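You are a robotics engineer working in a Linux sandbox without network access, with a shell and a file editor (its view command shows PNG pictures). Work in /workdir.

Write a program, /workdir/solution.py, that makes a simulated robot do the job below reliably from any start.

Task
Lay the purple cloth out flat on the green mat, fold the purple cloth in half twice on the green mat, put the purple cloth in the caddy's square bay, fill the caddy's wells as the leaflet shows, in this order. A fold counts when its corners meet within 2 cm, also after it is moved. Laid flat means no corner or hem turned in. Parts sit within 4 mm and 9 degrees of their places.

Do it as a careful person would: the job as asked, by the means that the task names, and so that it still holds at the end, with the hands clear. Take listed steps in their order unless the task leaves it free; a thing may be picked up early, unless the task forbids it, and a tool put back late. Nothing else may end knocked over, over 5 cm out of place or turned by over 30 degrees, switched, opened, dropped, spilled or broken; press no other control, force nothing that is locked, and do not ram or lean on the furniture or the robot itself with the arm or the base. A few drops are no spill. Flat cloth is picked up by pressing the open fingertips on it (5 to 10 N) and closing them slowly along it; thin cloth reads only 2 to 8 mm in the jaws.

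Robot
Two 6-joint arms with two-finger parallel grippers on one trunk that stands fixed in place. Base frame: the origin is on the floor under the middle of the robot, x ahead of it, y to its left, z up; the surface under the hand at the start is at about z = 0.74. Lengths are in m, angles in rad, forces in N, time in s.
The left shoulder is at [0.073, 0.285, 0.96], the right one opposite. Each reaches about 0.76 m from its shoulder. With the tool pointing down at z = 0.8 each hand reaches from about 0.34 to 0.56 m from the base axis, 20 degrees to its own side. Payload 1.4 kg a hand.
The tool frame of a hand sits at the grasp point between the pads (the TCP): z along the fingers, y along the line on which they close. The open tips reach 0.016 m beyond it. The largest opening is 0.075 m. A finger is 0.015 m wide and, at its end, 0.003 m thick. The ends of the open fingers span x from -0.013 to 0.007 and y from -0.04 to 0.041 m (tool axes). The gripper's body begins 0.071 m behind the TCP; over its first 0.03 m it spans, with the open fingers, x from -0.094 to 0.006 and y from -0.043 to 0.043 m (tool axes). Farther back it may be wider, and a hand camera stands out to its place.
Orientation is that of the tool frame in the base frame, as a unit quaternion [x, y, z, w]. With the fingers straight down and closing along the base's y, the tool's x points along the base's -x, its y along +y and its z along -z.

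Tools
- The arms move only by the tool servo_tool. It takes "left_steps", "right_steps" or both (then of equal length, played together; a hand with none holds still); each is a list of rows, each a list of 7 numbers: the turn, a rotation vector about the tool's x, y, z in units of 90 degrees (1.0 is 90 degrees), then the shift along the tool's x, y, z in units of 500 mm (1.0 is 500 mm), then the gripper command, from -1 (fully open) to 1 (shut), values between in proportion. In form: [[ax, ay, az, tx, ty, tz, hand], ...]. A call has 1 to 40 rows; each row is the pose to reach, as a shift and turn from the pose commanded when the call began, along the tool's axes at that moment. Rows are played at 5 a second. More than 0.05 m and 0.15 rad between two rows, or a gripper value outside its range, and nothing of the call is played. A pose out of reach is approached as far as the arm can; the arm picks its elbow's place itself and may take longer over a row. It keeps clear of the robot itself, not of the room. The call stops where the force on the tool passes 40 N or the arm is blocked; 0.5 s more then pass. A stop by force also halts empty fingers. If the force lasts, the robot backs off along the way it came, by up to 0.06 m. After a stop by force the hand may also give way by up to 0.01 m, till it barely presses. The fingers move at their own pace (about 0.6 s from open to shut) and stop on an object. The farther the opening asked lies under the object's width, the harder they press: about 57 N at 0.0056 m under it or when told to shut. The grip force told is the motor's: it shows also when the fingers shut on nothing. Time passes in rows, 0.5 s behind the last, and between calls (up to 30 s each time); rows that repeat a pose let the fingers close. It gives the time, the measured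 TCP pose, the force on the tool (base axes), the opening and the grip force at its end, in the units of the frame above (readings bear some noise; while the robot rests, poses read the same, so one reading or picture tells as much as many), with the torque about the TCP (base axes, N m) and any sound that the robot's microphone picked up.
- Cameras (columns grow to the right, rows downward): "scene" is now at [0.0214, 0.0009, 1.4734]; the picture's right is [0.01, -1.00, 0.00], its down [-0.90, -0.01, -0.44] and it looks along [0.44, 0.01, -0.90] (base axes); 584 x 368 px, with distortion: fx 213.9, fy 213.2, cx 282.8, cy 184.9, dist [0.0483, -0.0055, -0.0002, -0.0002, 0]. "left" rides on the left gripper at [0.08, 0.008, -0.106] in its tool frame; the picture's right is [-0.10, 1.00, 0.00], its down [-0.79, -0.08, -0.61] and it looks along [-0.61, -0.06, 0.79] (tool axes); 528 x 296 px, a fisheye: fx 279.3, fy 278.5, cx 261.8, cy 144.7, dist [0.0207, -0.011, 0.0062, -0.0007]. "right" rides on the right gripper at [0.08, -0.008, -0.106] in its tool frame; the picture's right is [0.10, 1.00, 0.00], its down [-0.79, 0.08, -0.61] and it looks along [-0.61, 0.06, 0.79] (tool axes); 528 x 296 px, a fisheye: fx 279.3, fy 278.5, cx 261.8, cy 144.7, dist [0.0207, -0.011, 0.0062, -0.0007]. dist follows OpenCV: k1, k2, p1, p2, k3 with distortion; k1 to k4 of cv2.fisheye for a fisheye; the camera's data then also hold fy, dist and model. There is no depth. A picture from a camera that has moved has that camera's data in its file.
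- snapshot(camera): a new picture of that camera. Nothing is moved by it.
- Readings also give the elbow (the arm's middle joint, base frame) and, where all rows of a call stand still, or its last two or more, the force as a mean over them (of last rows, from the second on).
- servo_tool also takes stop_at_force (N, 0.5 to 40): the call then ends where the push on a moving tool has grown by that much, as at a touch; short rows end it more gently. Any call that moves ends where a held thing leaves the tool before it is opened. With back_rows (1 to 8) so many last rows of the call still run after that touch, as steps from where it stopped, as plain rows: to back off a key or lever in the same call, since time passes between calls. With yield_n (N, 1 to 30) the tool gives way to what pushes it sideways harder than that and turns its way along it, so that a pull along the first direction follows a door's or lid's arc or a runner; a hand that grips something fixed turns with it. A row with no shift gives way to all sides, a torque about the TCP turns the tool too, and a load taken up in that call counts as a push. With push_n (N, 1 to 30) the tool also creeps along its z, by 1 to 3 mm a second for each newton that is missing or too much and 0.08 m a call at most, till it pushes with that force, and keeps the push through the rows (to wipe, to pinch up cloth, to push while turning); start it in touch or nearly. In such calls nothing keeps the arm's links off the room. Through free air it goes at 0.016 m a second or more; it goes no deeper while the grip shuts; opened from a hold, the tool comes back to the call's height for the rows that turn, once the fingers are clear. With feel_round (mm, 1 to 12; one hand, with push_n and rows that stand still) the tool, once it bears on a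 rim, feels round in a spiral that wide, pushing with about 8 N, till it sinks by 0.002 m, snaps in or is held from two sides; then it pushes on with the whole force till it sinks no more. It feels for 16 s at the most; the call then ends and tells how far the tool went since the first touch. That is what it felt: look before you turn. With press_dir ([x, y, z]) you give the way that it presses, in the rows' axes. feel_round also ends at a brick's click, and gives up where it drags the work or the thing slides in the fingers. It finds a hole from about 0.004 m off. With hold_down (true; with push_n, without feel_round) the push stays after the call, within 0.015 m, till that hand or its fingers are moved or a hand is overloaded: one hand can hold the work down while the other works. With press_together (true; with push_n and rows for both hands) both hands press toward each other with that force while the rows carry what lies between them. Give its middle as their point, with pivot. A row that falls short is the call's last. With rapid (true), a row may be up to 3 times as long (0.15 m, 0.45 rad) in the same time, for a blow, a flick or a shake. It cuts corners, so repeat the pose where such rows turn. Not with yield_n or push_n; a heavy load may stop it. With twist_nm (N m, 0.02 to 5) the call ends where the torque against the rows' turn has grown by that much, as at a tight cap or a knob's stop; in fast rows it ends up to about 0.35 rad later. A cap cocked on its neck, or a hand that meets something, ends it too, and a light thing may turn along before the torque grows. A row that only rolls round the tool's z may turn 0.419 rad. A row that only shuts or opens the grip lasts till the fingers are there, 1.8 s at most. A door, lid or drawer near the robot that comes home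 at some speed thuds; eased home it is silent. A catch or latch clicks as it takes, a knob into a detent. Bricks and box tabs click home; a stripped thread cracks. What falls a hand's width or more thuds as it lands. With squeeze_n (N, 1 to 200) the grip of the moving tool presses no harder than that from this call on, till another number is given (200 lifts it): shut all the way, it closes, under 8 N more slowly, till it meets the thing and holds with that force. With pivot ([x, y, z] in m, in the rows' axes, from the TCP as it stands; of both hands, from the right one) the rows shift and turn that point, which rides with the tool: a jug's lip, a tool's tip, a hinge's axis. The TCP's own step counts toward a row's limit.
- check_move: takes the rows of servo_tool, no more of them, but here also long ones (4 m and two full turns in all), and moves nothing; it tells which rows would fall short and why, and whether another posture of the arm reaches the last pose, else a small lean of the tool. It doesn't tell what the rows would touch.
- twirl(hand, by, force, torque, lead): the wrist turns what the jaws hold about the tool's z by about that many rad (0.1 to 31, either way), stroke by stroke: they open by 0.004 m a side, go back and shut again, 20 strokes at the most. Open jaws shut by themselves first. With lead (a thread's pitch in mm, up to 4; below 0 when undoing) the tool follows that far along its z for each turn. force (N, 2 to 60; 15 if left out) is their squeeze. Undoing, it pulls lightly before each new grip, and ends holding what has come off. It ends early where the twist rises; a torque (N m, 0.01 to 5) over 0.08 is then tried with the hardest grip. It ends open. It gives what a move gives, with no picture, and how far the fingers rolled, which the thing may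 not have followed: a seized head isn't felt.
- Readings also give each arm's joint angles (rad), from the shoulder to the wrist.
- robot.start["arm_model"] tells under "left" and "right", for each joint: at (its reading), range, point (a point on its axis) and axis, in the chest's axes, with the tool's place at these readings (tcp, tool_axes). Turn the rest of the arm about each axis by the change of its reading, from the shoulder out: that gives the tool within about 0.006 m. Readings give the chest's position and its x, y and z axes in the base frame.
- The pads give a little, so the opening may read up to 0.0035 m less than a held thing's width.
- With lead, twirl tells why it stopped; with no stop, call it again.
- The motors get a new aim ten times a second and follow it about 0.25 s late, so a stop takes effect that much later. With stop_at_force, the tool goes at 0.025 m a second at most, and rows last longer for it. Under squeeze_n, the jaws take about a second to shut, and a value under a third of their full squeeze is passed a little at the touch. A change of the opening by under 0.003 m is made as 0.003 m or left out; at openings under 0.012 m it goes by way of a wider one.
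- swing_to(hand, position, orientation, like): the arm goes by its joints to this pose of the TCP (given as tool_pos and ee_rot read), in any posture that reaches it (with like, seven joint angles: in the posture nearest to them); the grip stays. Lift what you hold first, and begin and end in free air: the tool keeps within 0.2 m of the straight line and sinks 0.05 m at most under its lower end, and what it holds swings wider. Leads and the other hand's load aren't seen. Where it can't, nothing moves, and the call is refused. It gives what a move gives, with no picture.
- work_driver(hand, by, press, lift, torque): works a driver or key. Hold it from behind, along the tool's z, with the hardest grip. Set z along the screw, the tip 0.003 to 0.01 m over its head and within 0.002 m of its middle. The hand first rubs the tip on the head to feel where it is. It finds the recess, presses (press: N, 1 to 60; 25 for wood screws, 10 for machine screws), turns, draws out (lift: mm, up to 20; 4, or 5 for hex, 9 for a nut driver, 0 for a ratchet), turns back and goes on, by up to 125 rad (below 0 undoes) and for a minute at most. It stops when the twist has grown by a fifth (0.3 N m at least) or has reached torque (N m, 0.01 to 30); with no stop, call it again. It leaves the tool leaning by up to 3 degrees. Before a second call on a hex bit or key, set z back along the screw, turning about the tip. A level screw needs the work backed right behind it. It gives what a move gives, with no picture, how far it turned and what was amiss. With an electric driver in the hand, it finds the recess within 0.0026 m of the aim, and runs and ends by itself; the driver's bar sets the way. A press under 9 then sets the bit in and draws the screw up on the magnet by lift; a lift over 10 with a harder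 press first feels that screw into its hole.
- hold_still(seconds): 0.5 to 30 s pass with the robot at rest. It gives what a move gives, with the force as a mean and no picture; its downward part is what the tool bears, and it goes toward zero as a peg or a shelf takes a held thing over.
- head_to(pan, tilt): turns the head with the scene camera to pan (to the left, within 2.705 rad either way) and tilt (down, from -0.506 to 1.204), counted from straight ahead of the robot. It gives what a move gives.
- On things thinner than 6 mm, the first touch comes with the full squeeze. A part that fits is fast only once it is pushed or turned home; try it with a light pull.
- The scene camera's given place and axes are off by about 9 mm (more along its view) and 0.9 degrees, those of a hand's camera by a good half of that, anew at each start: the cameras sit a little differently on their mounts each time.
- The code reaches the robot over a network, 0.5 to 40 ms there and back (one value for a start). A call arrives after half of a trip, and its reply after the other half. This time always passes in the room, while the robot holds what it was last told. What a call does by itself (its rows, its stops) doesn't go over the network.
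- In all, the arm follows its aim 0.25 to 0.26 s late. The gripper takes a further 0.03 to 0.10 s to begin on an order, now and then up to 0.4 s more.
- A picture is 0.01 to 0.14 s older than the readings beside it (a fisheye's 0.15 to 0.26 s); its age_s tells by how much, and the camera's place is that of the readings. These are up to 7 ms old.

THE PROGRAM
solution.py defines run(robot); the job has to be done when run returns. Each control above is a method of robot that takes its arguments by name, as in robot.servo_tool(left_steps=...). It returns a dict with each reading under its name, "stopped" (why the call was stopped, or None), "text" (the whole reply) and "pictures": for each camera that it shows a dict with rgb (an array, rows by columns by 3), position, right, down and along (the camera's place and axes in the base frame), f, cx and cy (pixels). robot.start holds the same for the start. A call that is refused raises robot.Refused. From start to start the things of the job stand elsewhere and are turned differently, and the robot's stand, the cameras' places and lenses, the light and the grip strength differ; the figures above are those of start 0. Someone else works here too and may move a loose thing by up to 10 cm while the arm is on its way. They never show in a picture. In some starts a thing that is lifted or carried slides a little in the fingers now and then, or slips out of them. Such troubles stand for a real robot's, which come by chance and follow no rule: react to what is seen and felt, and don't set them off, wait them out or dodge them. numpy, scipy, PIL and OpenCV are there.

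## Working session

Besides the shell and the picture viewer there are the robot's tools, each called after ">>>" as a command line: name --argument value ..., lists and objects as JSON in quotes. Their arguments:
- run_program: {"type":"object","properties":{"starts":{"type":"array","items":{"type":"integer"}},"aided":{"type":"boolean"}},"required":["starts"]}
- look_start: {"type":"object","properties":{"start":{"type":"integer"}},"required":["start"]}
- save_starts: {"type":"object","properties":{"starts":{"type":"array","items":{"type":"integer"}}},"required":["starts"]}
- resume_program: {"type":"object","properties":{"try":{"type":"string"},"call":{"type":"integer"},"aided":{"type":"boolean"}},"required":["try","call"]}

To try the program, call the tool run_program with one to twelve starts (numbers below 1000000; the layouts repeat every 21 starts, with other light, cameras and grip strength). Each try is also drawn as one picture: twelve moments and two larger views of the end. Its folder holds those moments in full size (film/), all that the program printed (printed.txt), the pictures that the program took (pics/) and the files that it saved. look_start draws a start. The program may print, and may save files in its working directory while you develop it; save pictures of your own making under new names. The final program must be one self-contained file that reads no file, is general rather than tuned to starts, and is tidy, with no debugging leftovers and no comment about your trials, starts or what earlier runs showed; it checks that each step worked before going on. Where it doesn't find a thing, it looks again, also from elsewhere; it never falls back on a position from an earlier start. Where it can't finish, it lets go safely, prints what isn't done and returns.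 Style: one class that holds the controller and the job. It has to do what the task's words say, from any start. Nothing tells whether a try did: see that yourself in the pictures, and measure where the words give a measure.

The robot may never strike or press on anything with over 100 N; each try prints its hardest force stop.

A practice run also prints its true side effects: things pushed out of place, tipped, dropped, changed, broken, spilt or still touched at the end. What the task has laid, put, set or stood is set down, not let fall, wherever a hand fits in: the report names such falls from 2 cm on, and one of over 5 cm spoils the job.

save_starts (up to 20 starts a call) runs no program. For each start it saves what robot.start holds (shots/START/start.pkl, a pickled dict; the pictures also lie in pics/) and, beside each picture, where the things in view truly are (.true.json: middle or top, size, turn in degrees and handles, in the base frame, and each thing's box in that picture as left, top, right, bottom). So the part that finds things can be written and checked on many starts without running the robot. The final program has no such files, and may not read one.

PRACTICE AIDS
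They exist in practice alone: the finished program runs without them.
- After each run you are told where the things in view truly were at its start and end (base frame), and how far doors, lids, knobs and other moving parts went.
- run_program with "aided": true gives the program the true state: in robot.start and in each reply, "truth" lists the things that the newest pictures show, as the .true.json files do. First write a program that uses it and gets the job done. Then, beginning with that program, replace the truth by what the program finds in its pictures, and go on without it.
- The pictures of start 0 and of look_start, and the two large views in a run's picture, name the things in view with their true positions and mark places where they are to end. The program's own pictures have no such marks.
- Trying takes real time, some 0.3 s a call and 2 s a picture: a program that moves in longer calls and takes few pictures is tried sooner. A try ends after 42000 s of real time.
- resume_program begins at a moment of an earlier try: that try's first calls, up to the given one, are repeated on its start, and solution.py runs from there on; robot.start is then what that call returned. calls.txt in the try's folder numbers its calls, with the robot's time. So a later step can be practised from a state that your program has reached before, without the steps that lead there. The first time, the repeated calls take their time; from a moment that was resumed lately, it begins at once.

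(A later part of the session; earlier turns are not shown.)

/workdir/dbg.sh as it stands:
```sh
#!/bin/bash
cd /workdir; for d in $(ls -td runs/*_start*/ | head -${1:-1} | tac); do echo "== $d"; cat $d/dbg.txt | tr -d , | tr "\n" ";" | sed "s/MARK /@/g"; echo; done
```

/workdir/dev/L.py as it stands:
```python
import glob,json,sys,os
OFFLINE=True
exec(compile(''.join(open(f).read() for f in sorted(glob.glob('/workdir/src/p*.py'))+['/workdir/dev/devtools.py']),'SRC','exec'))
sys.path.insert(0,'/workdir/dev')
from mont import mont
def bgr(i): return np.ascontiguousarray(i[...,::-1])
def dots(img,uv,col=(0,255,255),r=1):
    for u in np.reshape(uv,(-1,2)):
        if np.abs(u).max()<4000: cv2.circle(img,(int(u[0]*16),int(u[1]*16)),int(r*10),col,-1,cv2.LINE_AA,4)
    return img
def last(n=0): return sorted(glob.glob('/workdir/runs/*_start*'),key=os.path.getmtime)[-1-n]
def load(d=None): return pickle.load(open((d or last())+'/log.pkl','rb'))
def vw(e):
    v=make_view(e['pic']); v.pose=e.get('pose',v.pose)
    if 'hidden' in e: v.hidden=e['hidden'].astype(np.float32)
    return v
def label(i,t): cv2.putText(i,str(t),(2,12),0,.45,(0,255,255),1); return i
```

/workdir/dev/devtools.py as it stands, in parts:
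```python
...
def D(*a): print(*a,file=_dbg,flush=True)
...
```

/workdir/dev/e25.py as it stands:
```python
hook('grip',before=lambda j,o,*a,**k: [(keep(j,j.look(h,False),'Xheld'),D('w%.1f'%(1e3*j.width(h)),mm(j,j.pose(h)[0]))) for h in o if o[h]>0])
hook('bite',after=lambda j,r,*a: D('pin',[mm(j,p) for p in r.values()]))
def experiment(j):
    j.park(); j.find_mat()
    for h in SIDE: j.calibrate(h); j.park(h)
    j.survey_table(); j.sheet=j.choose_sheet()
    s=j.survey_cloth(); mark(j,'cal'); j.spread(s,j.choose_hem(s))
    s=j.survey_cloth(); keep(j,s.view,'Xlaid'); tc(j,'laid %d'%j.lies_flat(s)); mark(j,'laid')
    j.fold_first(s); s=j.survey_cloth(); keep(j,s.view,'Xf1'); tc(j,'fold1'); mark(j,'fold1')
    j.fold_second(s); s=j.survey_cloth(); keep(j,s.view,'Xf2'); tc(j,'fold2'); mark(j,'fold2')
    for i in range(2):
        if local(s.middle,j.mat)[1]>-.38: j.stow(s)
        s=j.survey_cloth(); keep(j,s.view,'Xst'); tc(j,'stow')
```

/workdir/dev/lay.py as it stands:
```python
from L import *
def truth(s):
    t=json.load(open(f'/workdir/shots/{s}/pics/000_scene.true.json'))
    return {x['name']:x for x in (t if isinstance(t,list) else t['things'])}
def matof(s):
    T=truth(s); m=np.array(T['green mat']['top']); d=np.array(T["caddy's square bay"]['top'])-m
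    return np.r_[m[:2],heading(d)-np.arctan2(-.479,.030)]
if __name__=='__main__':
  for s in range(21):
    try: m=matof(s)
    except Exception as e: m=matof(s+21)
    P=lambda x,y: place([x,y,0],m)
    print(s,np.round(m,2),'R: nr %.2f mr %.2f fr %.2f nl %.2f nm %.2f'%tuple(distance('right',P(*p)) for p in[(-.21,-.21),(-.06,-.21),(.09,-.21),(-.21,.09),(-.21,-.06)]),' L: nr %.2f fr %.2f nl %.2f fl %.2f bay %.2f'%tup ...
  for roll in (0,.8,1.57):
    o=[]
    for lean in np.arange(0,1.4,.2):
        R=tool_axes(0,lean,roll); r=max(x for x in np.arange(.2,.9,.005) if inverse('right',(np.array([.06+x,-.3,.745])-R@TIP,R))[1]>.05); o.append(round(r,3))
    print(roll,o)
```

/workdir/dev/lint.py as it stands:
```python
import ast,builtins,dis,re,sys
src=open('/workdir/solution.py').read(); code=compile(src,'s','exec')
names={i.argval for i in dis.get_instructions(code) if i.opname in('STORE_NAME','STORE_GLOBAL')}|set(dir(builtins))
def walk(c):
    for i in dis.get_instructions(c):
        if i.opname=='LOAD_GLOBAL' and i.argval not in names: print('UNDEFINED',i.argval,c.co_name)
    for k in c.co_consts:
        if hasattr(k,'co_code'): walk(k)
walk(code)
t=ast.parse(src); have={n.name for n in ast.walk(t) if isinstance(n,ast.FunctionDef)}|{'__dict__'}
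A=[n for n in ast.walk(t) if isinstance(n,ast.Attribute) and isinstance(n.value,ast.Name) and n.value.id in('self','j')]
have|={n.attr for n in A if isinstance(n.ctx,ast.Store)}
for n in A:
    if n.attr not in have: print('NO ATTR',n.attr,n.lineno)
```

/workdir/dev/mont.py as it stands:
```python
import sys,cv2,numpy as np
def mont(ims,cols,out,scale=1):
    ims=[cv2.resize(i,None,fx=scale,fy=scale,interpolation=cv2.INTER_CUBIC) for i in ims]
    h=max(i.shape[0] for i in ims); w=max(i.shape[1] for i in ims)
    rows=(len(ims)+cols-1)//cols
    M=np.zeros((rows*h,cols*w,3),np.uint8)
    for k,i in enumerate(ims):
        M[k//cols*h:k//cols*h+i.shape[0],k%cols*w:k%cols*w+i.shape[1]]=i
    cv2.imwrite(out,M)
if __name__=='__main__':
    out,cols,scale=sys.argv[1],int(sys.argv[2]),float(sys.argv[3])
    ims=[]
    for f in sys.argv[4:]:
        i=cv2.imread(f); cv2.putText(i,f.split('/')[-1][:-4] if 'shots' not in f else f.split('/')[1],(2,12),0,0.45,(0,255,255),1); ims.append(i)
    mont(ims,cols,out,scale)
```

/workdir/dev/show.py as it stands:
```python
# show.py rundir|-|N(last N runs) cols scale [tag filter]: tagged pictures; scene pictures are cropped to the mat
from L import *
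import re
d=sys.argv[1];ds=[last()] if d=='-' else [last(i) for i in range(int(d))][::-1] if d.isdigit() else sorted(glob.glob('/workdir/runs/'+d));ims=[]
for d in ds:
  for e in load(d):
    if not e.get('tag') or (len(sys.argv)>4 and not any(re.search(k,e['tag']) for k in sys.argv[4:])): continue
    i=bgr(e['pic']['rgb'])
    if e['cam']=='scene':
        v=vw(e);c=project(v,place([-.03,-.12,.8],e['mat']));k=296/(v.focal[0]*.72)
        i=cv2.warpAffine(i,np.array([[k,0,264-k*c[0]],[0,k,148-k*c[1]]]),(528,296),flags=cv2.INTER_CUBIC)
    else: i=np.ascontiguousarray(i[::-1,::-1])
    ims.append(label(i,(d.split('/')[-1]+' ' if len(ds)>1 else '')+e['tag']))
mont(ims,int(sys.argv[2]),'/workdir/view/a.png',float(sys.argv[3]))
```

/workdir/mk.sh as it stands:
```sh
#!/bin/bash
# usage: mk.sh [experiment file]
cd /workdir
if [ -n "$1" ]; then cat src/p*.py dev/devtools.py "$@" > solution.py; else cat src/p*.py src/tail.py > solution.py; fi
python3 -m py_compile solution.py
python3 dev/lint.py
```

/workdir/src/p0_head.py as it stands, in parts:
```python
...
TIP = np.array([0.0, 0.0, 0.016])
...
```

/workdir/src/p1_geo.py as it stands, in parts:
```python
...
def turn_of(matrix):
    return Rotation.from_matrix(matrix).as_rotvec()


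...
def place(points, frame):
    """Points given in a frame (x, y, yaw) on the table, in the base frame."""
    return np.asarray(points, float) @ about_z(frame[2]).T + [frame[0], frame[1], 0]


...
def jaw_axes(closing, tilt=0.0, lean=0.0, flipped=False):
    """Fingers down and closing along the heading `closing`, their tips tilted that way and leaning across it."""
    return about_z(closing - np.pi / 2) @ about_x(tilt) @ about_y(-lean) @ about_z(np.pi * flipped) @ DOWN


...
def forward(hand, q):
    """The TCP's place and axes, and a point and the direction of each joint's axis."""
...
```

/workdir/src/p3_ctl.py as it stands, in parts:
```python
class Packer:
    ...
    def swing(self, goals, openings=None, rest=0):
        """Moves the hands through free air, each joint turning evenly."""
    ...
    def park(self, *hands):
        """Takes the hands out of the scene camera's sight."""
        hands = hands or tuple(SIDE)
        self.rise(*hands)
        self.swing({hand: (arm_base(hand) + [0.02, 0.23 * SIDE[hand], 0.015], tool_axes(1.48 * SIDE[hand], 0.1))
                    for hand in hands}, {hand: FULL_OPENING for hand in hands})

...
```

View /workdir/view/a.png

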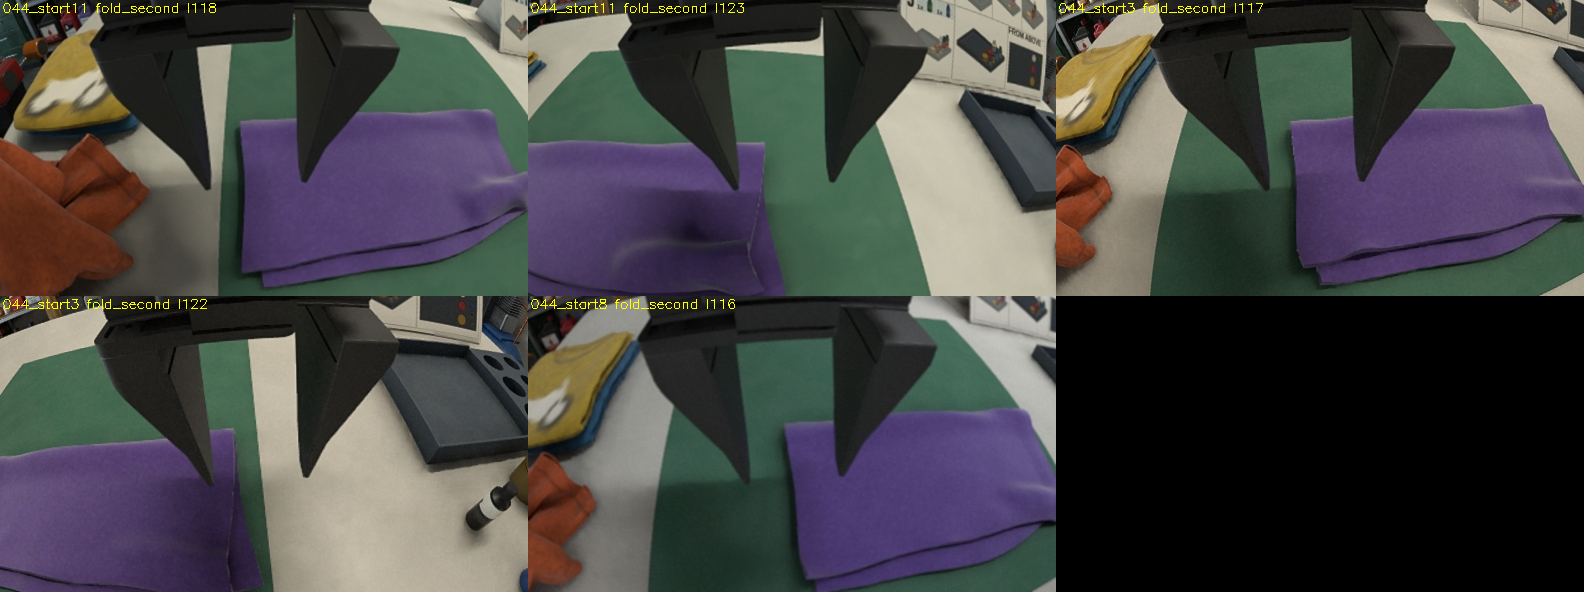

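```bash
cd /workdir; ./dbg.sh 4; cd dev; python3 show.py '044_start[38]' 4 .9 fold_first Xheld; sed -n '/def fold_first/,/def fold_second/p' old_p4_cloth.txt; sed -n '/def pinch/,/def holds/p' old_p4_cloth.txt
```

```text
== runs/044_start19/
@cal 39 t 62;w3.8 [-59 137 755];w2.6 [-122 -134 755];laid 1 [[-153 -135 745] [-89 150 747] [198 80 744] [126 -212 744]] open 0.97 top 0.752;@laid 78 t 128;  ! 80 servo_tool None [('left hand out of reach approached as far as the arm can' "row 4 (row 4: the arm would meet the robot's body; short by 0.006 m and 0.0 rad)")];  ! 85 servo_tool None [('left hand out of reach approached as far as the arm can' "row 1 (row 1: the arm would meet the robot's body; short by 0.014 m and 0.017 rad)")];  ! 86 servo_tool None [('left hand out of reach approached as far as the arm can' "row 1 (row 1: the arm would meet the robot's body; short by 0.024 m and 0.0 rad)")];  ! 87 servo_tool None [('left hand out of reach approached as far as the arm can' "row 1 (row 1: the arm would meet the robot's body; short by 0.013 m and 0.017 rad)")];  ! 88 servo_tool None [('left hand out of reach approached as far as the arm can' "row 1 (row 1: the arm would meet the robot's body; short by 0.008 m and 0.0 rad)")];pin [[-69 132 807] [-129 -127 752]];EXC Trouble('the cloth slipped out of the fingers') ['experiment:1440' 'fold_first:1306' 'carry_hem:1251' 'carry:1129'];@end 90 t 145;
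== runs/044_start11/
@cal 39 t 61;w3.8 [-150 188 750];w2.4 [-156 -89 753];laid 1 [[-174 -98 744] [-173 196 748] [125 207 744] [126 -94 744]] open 1.0 top 0.75;@laid 79 t 136;pin [[-151 182 743] [-151 -85 740]];w2.4 [-143 190 755];w3.0 [-111 -86 755];fold1 [[-129 -95 751] [-155 202 753] [-165 187 745] [-131 -110 744]] open 0.52 top 0.775;@fold1 114 t 188;EXC Trouble('a corner of the cloth is not where it was expected') ['experiment:1441' 'fold_second:1325' 'corner_near:556'];@end 123 t 199;
== runs/044_start3/
@cal 39 t 61;w4.3 [-168 91 752];w2.2 [-175 -185 753];laid 1 [[-195 -193 749] [-198 96 749] [95 97 744] [104 -202 744]] open 0.98 top 0.749;@laid 78 t 136;pin [[-173 84 743] [-171 -178 746]];w2.2 [-149 81 756];w3.6 [-132 -185 757];fold1 [[-166 -193 755] [-159 96 756] [-171 85 752] [-153 -214 746]] open 0.53 top 0.764;@fold1 113 t 186;EXC Trouble('a corner of the cloth is not where it was expected') ['experiment:1441' 'fold_second:1325' 'corner_near:556'];@end 122 t 197;
== runs/044_start8/
@cal 39 t 61;w4.2 [-165 93 754];w2.0 [-174 -191 751];laid 1 [[-180 -187 744] [-194 92 752] [103 124 744] [120 -176 744]] open 0.98 top 0.761;@laid 76 t 150;pin [[-172 83 744] [-157 -173 743]];w1.3 [-148 91 754];w4.3 [-133 -179 755];fold1 [[-175 -186 749] [-158 101 761] [-168 94 745] [-153 -203 750]] open 0.53 top 0.761;@fold1 112 t 204;EXC Trouble('a corner of the cloth is not where it was expected') ['experiment:1441' 'fold_second:1325' 'corner_near:556'];@end 116 t 209;
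    def fold_first(self, shape):
        """Lifts the near hem, lays the hanging cloth down from its other hem and brings the hems together."""
        sheet, _, seen = cloth_box(shape, self.mat[2])
        corners = {"right": seen[0], "left": seen[1]}
        inward = {hand: towards(sheet[2] - side * np.pi / 4) for hand, side in SIDE.items()}
        flips = {hand: better_flipped(hand, (corners[hand], sheet[2])) for hand in SIDE}

        def grips():
            tips = {hand: place([0.005, -0.013 * side, MAT_Z], (*corners[hand][:2], sheet[2])) for hand, side in SIDE.items()}
            return {hand: (tip, self.steady_axes(hand, tip, jaw_axes(sheet[2], 0, 0, flips[hand])))
                    for hand, tip in tips.items()}

        self.hover(grips(), 0.034)
        corners = {hand: corner_near(self.look(hand), corners[hand], -inward[hand]).point for hand in SIDE}
        self.pinch(grips())
        hold = {hand: (self.hem_spot(hand, corners[hand], hem_frame(corners)[2], 0.016), flips[hand]) for hand in SIDE}
        near = next(x for x in np.arange(-0.21, 0.2, 0.01) if place([[x, -0.15, 0], [x, 0.15, 0]], self.sheet)[:, 0].min() > 0.18)
        frame = np.r_[place([near, 0, 0], self.sheet)[:2], self.sheet[2]]
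        self.carry_hem(hold, hem_frame(corners), [(0, 0.8, 0.3)], 0.003)
        self.carry_hem(hold, frame, [(0.11, 1.055, 0.3), (0, 1.05, 0.3)])
        self.reply = self.robot.hold_still(seconds=1.0)
        self.carry_hem(hold, frame, [(0.115, 0.995, 0.2), (0.225, 0.94, 0.2), (0.235, 0.895, 0.2), (0.165, 0.86, 0.3)])
        hem = hem_frame({hand: corner_near(self.look(hand), place([0.08, 0.15 * side, CLOTH_Z], frame), -inward[hand], 0.07).point
                         for hand, side in SIDE.items()})
        hem[:2] = place([0, -0.008, 0], hem)[:2]
        self.settle(self.carry_hem(hold, hem, [(0.04, 0.835, 0.4), (0.008, 0.79, 0.4), (0, 0.755, 0.4)]), 0.003, 2)
        self.grip({hand: 0.025 for hand in SIDE}, 2)

    def fold_second(self, shape):
    def pinch(self, goals, force=7.0, clear=0.016):
        """Sets the open fingertips on the cloth and shuts them slowly."""
        self.touch_down(goals, force, clear)
        self.grip({hand: 0.0 for hand in goals}, 4, squeeze_n=200)

    def left_behind(self, hand, edge, closing, depth):
        """Whether a layer of the cloth still lies on the mat between `edge` and this depth."""
        view = self.look(hand)
        pixels = project(view, grid((*edge[:2], closing), np.linspace(depth / 2, depth, 8), np.linspace(-0.008, 0.008, 5), CLOTH_Z))
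        return (sample(view.purple, pixels) * (1 - sample(view.hidden, pixels, 1))).mean() > 0.4

    def holds_cloth(self, hand):
```

View /workdir/view/a.png

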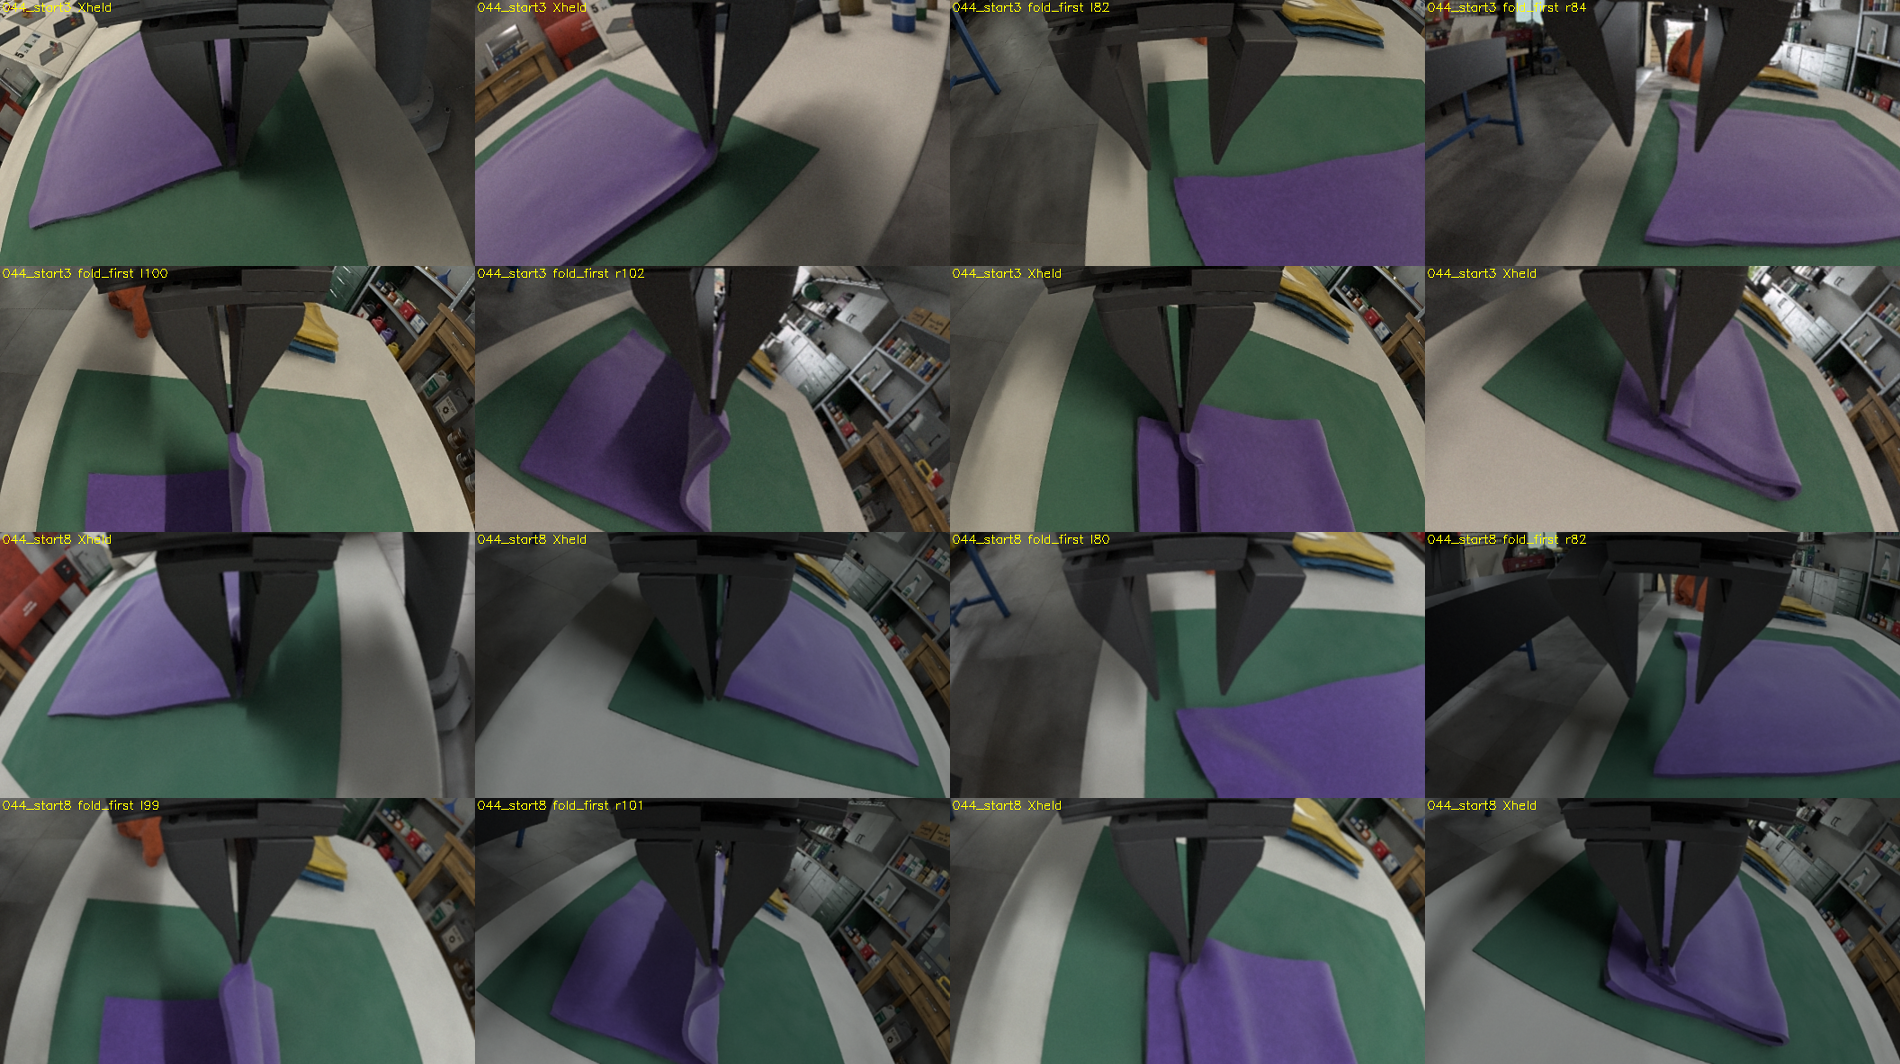

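```bash
cd /workdir; ls -ld --time-style=full-iso runs/04[0-4]* | awk '{print $6,$7,$9}'; ls -l --time-style=full-iso dev/e25.py dev/e30.py src/p4_cloth.py solution.py | awk '{print $6,$7,$9}'; ls -l --time-style=full-iso runs/044_start3 | awk '{print $7,$9}'; head -c 1500 runs/044_start3/calls.txt; cd dev; python3 -c "
from L import *
e=load('/workdir/runs/043_start0')[-1]
for t in e['truth']:
    if 'cloth' in t['name'] or 'tin' in t['name'] or 'bay' in t['name']: print(t)
"
```

```text
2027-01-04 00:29:28.851220217 runs/040_start11
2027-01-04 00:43:24.151250746 runs/041_start3
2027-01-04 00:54:53.967275958 runs/042_start11
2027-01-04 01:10:35.711310378 runs/043_start0
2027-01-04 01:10:05.491309274 runs/043_start11
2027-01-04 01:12:25.759314400 runs/043_start13
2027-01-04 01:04:57.787298027 runs/043_start19
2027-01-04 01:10:58.963311228 runs/043_start3
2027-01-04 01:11:16.855311882 runs/043_start8
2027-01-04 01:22:38.815336807 runs/044_start11
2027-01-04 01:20:14.123331519 runs/044_start19
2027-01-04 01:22:52.395337303 runs/044_start3
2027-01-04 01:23:49.715339398 runs/044_start8
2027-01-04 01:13:57.786108847 dev/e25.py
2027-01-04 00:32:12.686603353 dev/e30.py
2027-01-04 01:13:57.790053257 solution.py
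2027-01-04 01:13:57.781423227 src/p4_cloth.py
 
00:00:00.000000000 calls.txt
01:22:30.745661352 dbg.txt
01:22:52.383337303 film
00:00:00.000000000 film.png
01:22:30.739336512 log.pkl
01:22:35.331721489 pics
01:14:32.350244457 printed.txt
01:14:31.902251654 solution.py
01:15:40.861305043 state_cal.pkl
01:22:30.745661352 state_end.pkl
01:22:19.784296376 state_fold1.pkl
01:20:02.874516466 state_laid.pkl
1 0.7 s swing_to
2 1.4 s swing_to
3 5.4 s servo_tool
4 6.5 s head_to
5 7.5 s hold_still
6 7.5 s snapshot
7 8.6 s head_to
8 9.7 s hold_still
9 9.7 s snapshot
10 13.6 s servo_tool
11 13.6 s snapshot
12 16.2 s servo_tool
13 16.2 s snapshot
14 20.1 s servo_tool
15 20.1 s snapshot
16 22.5 s servo_tool
17 22.5 s snapshot
18 25.1 s servo_tool
19 25.1 s snapshot
20 28.8 s servo_tool
21 28.8 s snapshot
22 33.7 s servo_tool
23 39.4 s servo_tool
24 39.4 s snapshot
25 42.0 s servo_tool
26 42.0 s snapshot
27 45.9 s servo_tool
28 45.9 s snapshot
29 48.3 s servo_tool
30 48.3 s snapshot
31 50.0 s servo_tool
32 50.0 s snapshot
33 52.0 s servo_tool
34 52.0 s snapshot
35 58.4 s servo_tool
36 59.1 s servo_tool
37 59.1 s snapshot
38 60.8 s servo_tool
39 60.8 s snapshot
40 65.0 s servo_tool
41 66.0 s hold_still
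42 66.0 s snapshot
43 68.3 s servo_tool
44 69.8 s servo_tool
45 70.8 s hold_still
46 70.8 s snapshot
47 70.8 s snapshot
48 72.0 s servo_tool
49 72.8 s servo_tool
50 73.5 s servo_tool
51 74.2 s servo_tool
52 75.3 s servo_tool
53 82.0 s servo_tool
54 87.5 s servo_tool
55 88.5 s hold_still
56 88.5 s snapshot
57 90.3 s servo_tool
58 91.6 s servo_tool
59 92.6 s hold_still
60 92.6 s snapshot
61 93.8 s servo_tool
62 94.5 s servo_tool
63 98.4 s servo_tool
64 100.3 s servo_tool
65 102.5 s servo_tool
66 104.9 s servo_tool
67 107.6 s servo_tool
68 111.1 s servo_tool
69 112.6 s hold_still
70 118.7 s servo_tool
71 119.7 s hold_still
72 119.7 s snapshot
73 120.7 s hold_still
74 120.7 s snapshot
75 127.5 {'name': 'purple cloth', 'centre': [0.517, -0.272, 0.758], 'corners': [[0.575, -0.191, 0.765], [0.425, -0.225, 0.75], [0.467, -0.363, 0.753], [0.608, -0.324, 0.765]], 'top_z': 0.775, 'own_corners': [[0.467, -0.363, 0.753], [0.47, -0.362, 0.759], [0.466, -0.351, 0.767], [0.468, -0.355, 0.748]], 'lies_open': 0.27}
{'name': "caddy's square bay", 'top': [0.517, -0.268, 0.745], 'size': [0.185, 0.185], 'yaw': -77.0}
{'name': 'wax tin', 'centre': [0.316, -0.39, 0.76], 'size': [0.05, 0.05, 0.04], 'yaw': 96.0, 'tilt': 0, 'foot_top_z': [0.74, 0.78]}
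{'name': 'chrome paste tin', 'centre': [0.383, -0.455, 0.76], 'size': [0.044, 0.044, 0.04], 'yaw': -109.0, 'tilt': 0, 'foot_top_z': [0.74, 0.78]}
```

```bash
cd /workdir/dev; python3 -c "
from lay import *
st=pickle.load(open('/workdir/runs/044_start19/state_end.pkl','rb')); print(st['mat'],st['sheet'])
print(place([-.069,.132,.807],st['mat']))
for e in load('/workdir/runs/044_start19'):
    if e['n']>78: r=e['reply']; print(e['n'],e['cam'],r['left_tool_pos'],r['left_joint angles'],r['left_elbow']); print(Rotation.from_quat(r['left_ee_rot']).as_matrix())
"; cat t9.py; python3 t9.py; grep -l check_move *.py; cat e22.py
```

```text
[0.3538 0.3236 0.6221] [0.3862 0.3182 0.4221]
[0.2208 0.3906 0.807 ]
82 left [0.2036, 0.402, 0.8251] [-1.044, 0.527, 0.0, 2.162, 1.018, 1.241, 0.48] [0.1369, 0.432, 1.188]
[[ 0.042  -0.9988  0.026 ]
 [-0.7979 -0.0492 -0.6008]
 [ 0.6013  0.0045 -0.799 ]]
84 right [0.2036, 0.402, 0.8251] [-1.044, 0.527, 0.0, 2.162, 1.018, 1.241, 0.48] [0.1369, 0.432, 1.188]
[[ 0.042  -0.9988  0.026 ]
 [-0.7979 -0.0492 -0.6008]
 [ 0.6013  0.0045 -0.799 ]]
from lay import *
j=Packer.__new__(Packer)
for s in range(21):
    try: j.mat=matof(s)
    except Exception: j.mat=matof(s+21)
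    f=j.choose_sheet(); n=place([[-.15,-.15,0],[-.15,.15,0]],f)
    print(s,local(at_height(f,0),j.mat)[:2].round(3),round(f[2]-j.mat[2],2),j.touchdown(f).round(3),'x',n[:,0].round(2),'R %.2f L %.2f Lnl %.2f'%(distance('right',n[0]),distance('left',n[0]),distance('left',n[1])))
0 [ 0.033 -0.05 ] 0.0 [0.2 0. ] x [0.31 0.24] R 0.37 L 0.41 Lnl 0.18
1 [0.017 0.017] 0.0 [0.215 0.   ] x [0.33 0.29] R 0.36 L 0.45 Lnl 0.24
2 [-0.05 -0.05] 0.0 [ 0.22 -0.06] x [0.35 0.35] R 0.49 L 0.35 Lnl 0.30
3 [-0.05 -0.05] 0.0 [ 0.2  -0.09] x [0.41 0.45] R 0.56 L 0.39 Lnl 0.41
4 [-0.05 -0.05] 0.0 [ 0.22 -0.03] x [0.36 0.43] R 0.58 L 0.32 Lnl 0.42
5 [-0.033 -0.05 ] 0.0 [ 0.2  -0.09] x [0.35 0.28] R 0.48 L 0.36 Lnl 0.24
6 [0. 0.] 0.0 [0.22 0.  ] x [0.31 0.32] R 0.34 L 0.44 Lnl 0.27
7 [-0.05 -0.05] 0.0 [ 0.22 -0.09] x [0.29 0.22] R 0.49 L 0.29 Lnl 0.21
8 [-0.05 -0.05] 0.0 [ 0.22 -0.03] x [0.28 0.3 ] R 0.55 L 0.24 Lnl 0.32
9 [ 0.036 -0.036] -0.1 [ 0.155 -0.09 ] x [0.31 0.18] R 0.51 L 0.30 Lnl 0.16
10 [-0.05 -0.05] 0.0 [ 0.22 -0.06] x [0.34 0.35] R 0.54 L 0.31 Lnl 0.34
11 [-0.05  0.05] 0.0 [0.22 0.  ] x [0.36 0.33] R 0.40 L 0.45 Lnl 0.27
12 [-0.     0.017] 0.0 [0.22 0.  ] x [0.33 0.33] R 0.36 L 0.45 Lnl 0.28
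13 [-0.033  0.05 ] 0.0 [0.22 0.  ] x [0.33 0.29] R 0.36 L 0.45 Lnl 0.24
14 [-0.05 -0.05] 0.0 [ 0.21 -0.09] x [0.36 0.36] R 0.53 L 0.34 Lnl 0.32
15 [-0.05 -0.05] 0.0 [ 0.215 -0.09 ] x [0.38 0.42] R 0.56 L 0.35 Lnl 0.39
16 [-0.017  0.017] 0.0 [0.22 0.  ] x [0.36 0.32] R 0.40 L 0.45 Lnl 0.26
17 [-0.05 -0.05] 0.0 [ 0.22 -0.09] x [0.35 0.39] R 0.58 L 0.31 Lnl 0.38
18 [ 0.017 -0.   ] 0.0 [0.215 0.   ] x [0.32 0.29] R 0.36 L 0.43 Lnl 0.24
19 [ 0.023 -0.023] -0.2 [ 0.18 -0.09] x [0.31 0.19] R 0.49 L 0.30 Lnl 0.16
20 [-0.033  0.033] 0.0 [0.22 0.  ] x [0.35 0.3 ] R 0.39 L 0.45 Lnl 0.24
e26.py
e8.py
def experiment(j):
    back(j,'028_start3','hang'); S=j.sheet; fl={'right':0,'left':0}
    def go(P,ds=0): j.carry_hem([(place([x,y,z],S),S[2],t) for x,y,z,t in P],.28+ds,fl)
    def far(y,z):
        for x in np.arange(.21,.1,-.005):
            with suppress(Trouble):
                for h,p in j.hem_poses(place([x,y,z],S),S[2],.29,.9,fl).items(): j.reach(h,*p,.1)
                return (x,y,z,.9)
    old=lambda:[far(0,1.06),(.02,0,.9,.7),(-.115,0,.77,.5),(-.13,0,.755,.5)]
    arc=lambda:[far(0,1.045),(.07,0,.99,.7),(0,0,.92,.6),(-.07,0,.84,.5),(-.13,0,.755,.5)]
    side=lambda:[far(-.04,1.045),(.09,-.02,.99,.7),(0,0,.91,.6),(-.07,0,.83,.5),(-.13,0,.755,.5)]
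    for name,P,cl,ds in (('arc',arc,(0,0),0),('old',old,(-.25,.5),0),('old0',old,(0,0),0),('arc-',arc,(0,0),-.012),('arc+',arc,(0,0),.012),('side',side,(0,0),0)):
        HEM_CLOSING.update(left=cl[0],right=cl[1]); P=P()
        go([(.0,0,1.06,.5)]+P[:1],ds); j.reply=j.robot.hold_still(seconds=.5); j.scene(); tc(j,name+' hang'); D('  ',[mm(j,j.pose(h)[0]) for h in SIDE])
        go(P[1:],ds); j.scene(); tc(j,name+' laid')
```

```bash
cd /workdir; ls runs/044_start19/film; python3 -c "
import cv2
i=cv2.imread('runs/044_start19/film.png'); print(i.shape); cv2.imwrite('view/a.png',cv2.resize(i,None,fx=.7,fy=.7))"
```

```text
00_0s.png
01_7s.png
02_23s.png
03_41s.png
04_54s.png
05_62s.png
06_71s.png
07_91s.png
08_105s.png
09_121s.png
10_143s.png
11_148s.png
(1000, 1280, 3)
```

View /workdir/view/a.png

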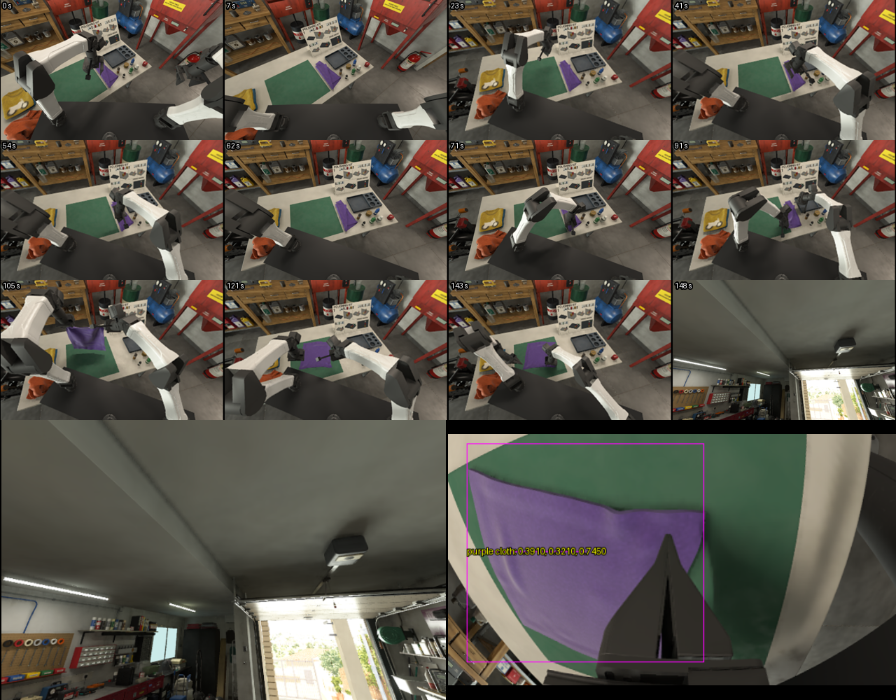

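```bash
cd /workdir/dev; cat e8.py; cat > e31.py <<'EOF'
import re
def experiment(j):
    j.park(); h='left'; out=[]
    def chk(poses):
        p,R=forward(h,j.command[h])[:2]
        rows=[np.r_[turn_of(R.T@A)/(np.pi/2),R.T@(t-A@TIP-p)/.5,-0.].tolist() for t,A in poses]
        return j.robot.check_move(left_steps=rows)
    for y in (0.05,.2,.3,.4,.47,.55):
        j.swing({h:(np.array([.36,y,.92]),jaw_axes(np.pi/2,0,0,0))})
        line=[]
        for closing,tilt,fl in ((.3,0,0),(.3,-.3,0),(.3,.4,0),(-.3,0,1),(-.3,-.3,1),(1.8,0,0)):
            A=jaw_axes(closing,tilt,0,fl); xs=np.arange(.30,.105,-.005)
            r=chk([(np.array([x,y,.74]),A) for x in xs]); t=r['text']
            m=re.search(r'row (\d+): ([^;]*)',t); out.append(t)
            line.append(('%.3f %s'%(xs[int(m.group(1))-1],m.group(2)[-12:])) if m else 'free')
        D(y,line)
    D(out[0][:700])
EOF
cd ..; ./mk.sh dev/cl.py dev/e31.py
```

```text
def experiment(j):
    start10(j); h='left'
    j.swing({h:(np.array([.4,.3,.9]),tool_axes(0))})
    def probe(tag,a,b,R,n=38):
        p,A=j.aim[h]; P=[tp(a+(b-a)*i/n,R) for i in range(n+1)]
        rows=[np.r_[turn_of(A.T@q[1])/(np.pi/2),A.T@(q[0]-p)/.5,-1].tolist() for q in P]
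        r=j.robot.check_move(left_steps=rows); D(tag,r['text'][:330].replace('\n',' | ')); return r
    for y in (0.05,.55):
      for z in (.745,):
        for nm,R in [('cam-x',jaw_axes(1.57)),('cam+y',jaw_axes(0)),('cam-y',jaw_axes(3.14)),('tilt',jaw_axes(0,.7,0,int(y>.3)))]:
            if (nm=='cam+y' and y>.3) or (nm=='cam-y' and y<.3): continue
            r=probe(f'y{y} z{z} {nm}',np.array([.4,y,z]),np.array([.02,y,z]),R)
    D(list(r))
    for z in (.745,.85,.95): probe(f'y.3 z{z}',np.array([.4,.3,z]),np.array([.02,.3,z]),jaw_axes(1.57))
    for z in (.85,.95,1.0): probe(f'y0 z{z}',np.array([.4,.0,z]),np.array([.02,.0,z]),jaw_axes(1.57))
    p,R=j.read_pose(h); t=j.reply['t']
    j.reply=j.robot.swing_to(hand=h,position=(p+[0,0,.02]).tolist(),orientation=Rotation.from_matrix(R).as_quat().tolist(),like=list(j.reply[h+'_joint angles'])); D(j.reply['t']-t,j.read_pose(h)[0]-p,j.reply['text'][:300])
```

>>> run_program --starts '[19]' --aided true

```text
start 19: the program ran to its end; ended at 18 s after 49 calls; force stops 0; side effects: none; picture: runs/045_start19/film.png
truly, at the start (base frame, m): purple cloth middle [0.477, 0.059, 0.749], its own corners [[0.584, 0.065, 0.762], [0.306, -0.009, 0.766], [0.357, 0.016, 0.748], [0.594, 0.184, 0.743]], 43% lying open; green mat top [0.352, 0.326, 0.741], turned -55.0 degrees; caddy's square bay top [0.651, -0.049, 0.745], turned -55.0 degrees; wax tin middle [0.549, -0.165, 0.76], turned -64.0 degrees; chrome paste tin middle [0.569, -0.356, 0.76], turned 127.0 degrees; alloy polish bottle middle [0.506, -0.255, 0.782], turned -2.0 degrees; touch-up paint bottle middle [0.423, -0.13, 0.77], turned 67.0 degrees; visor spray bottle middle [0.578, -0.227, 0.785], turned 84.0 degrees; saddle soap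 bottle middle [0.474, -0.201, 0.78], turned 53.0 degrees; spoke brush middle [0.474, -0.079, 0.777], turned 132.0 degrees
truly, at the end (base frame, m): purple cloth middle [0.477, 0.059, 0.749], its own corners [[0.584, 0.065, 0.762], [0.306, -0.009, 0.766], [0.357, 0.016, 0.748], [0.594, 0.184, 0.743]], 43% lying open; green mat top [0.352, 0.326, 0.741], turned -55.0 degrees; caddy's square bay top [0.651, -0.049, 0.745], turned -55.0 degrees; wax tin middle [0.549, -0.165, 0.76], turned -64.0 degrees; chrome paste tin middle [0.569, -0.356, 0.76], turned 127.0 degrees; touch-up paint bottle middle [0.423, -0.13, 0.77], turned 67.0 degrees; visor spray bottle middle [0.578, -0.227, 0.785], turned 84.0 degrees; saddle soap bottle middle [0.474, -0.201, 0.78], turned 53.0 degrees; spoke brush middle [0.474, -0.079, 0.777], turned 132.0 degrees; folded yellow t-shirt middle [0.196, 0.702, 0.771], turned -54.0 degrees; folded blue t-shirt middle [0.209, 0.702, 0.75], turned -56.0 degrees
```

```bash
cd /workdir; cat $(ls -td runs/*/ | head -1)/dbg.txt
```

```text
0.05 ["0.220 robot's body", "0.200 robot's body", "0.235 robot's body", '0.245 he shoulder)', '0.200 he shoulder)', "0.180 robot's body"]
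0.2 ["0.220 robot's body", "0.200 robot's body", "0.235 robot's body", "0.220 robot's body", "0.200 robot's body", "0.180 robot's body"]
0.3 ["0.220 robot's body", "0.200 robot's body", "0.235 robot's body", "0.220 robot's body", "0.200 robot's body", "0.200 robot's body"]
0.4 ["0.220 robot's body", "0.200 robot's body", '0.235 he shoulder)', "0.220 robot's body", "0.200 robot's body", "0.190 robot's body"]
0.47 ["0.215 robot's body", "0.185 robot's body", "0.235 robot's body", "0.135 robot's body", "0.155 robot's body", "0.155 robot's body"]
0.55 ['0.245 he shoulder)', '0.200 he shoulder)', '0.280 he shoulder)', 'free', 'free', 'free']
left hand would fall short: row 17, 18, 19, 20, 21, 22, 23, 24, 25, 26, 27, 28, 29, 30, 31, 32, 33, 34, 35, 36, 37, 38, 39 (row 17: the arm would meet the robot's body; short by 0.007 m and 0.0 rad; no clear posture reaches the last pose from here)
MARK end 45 t 16
```

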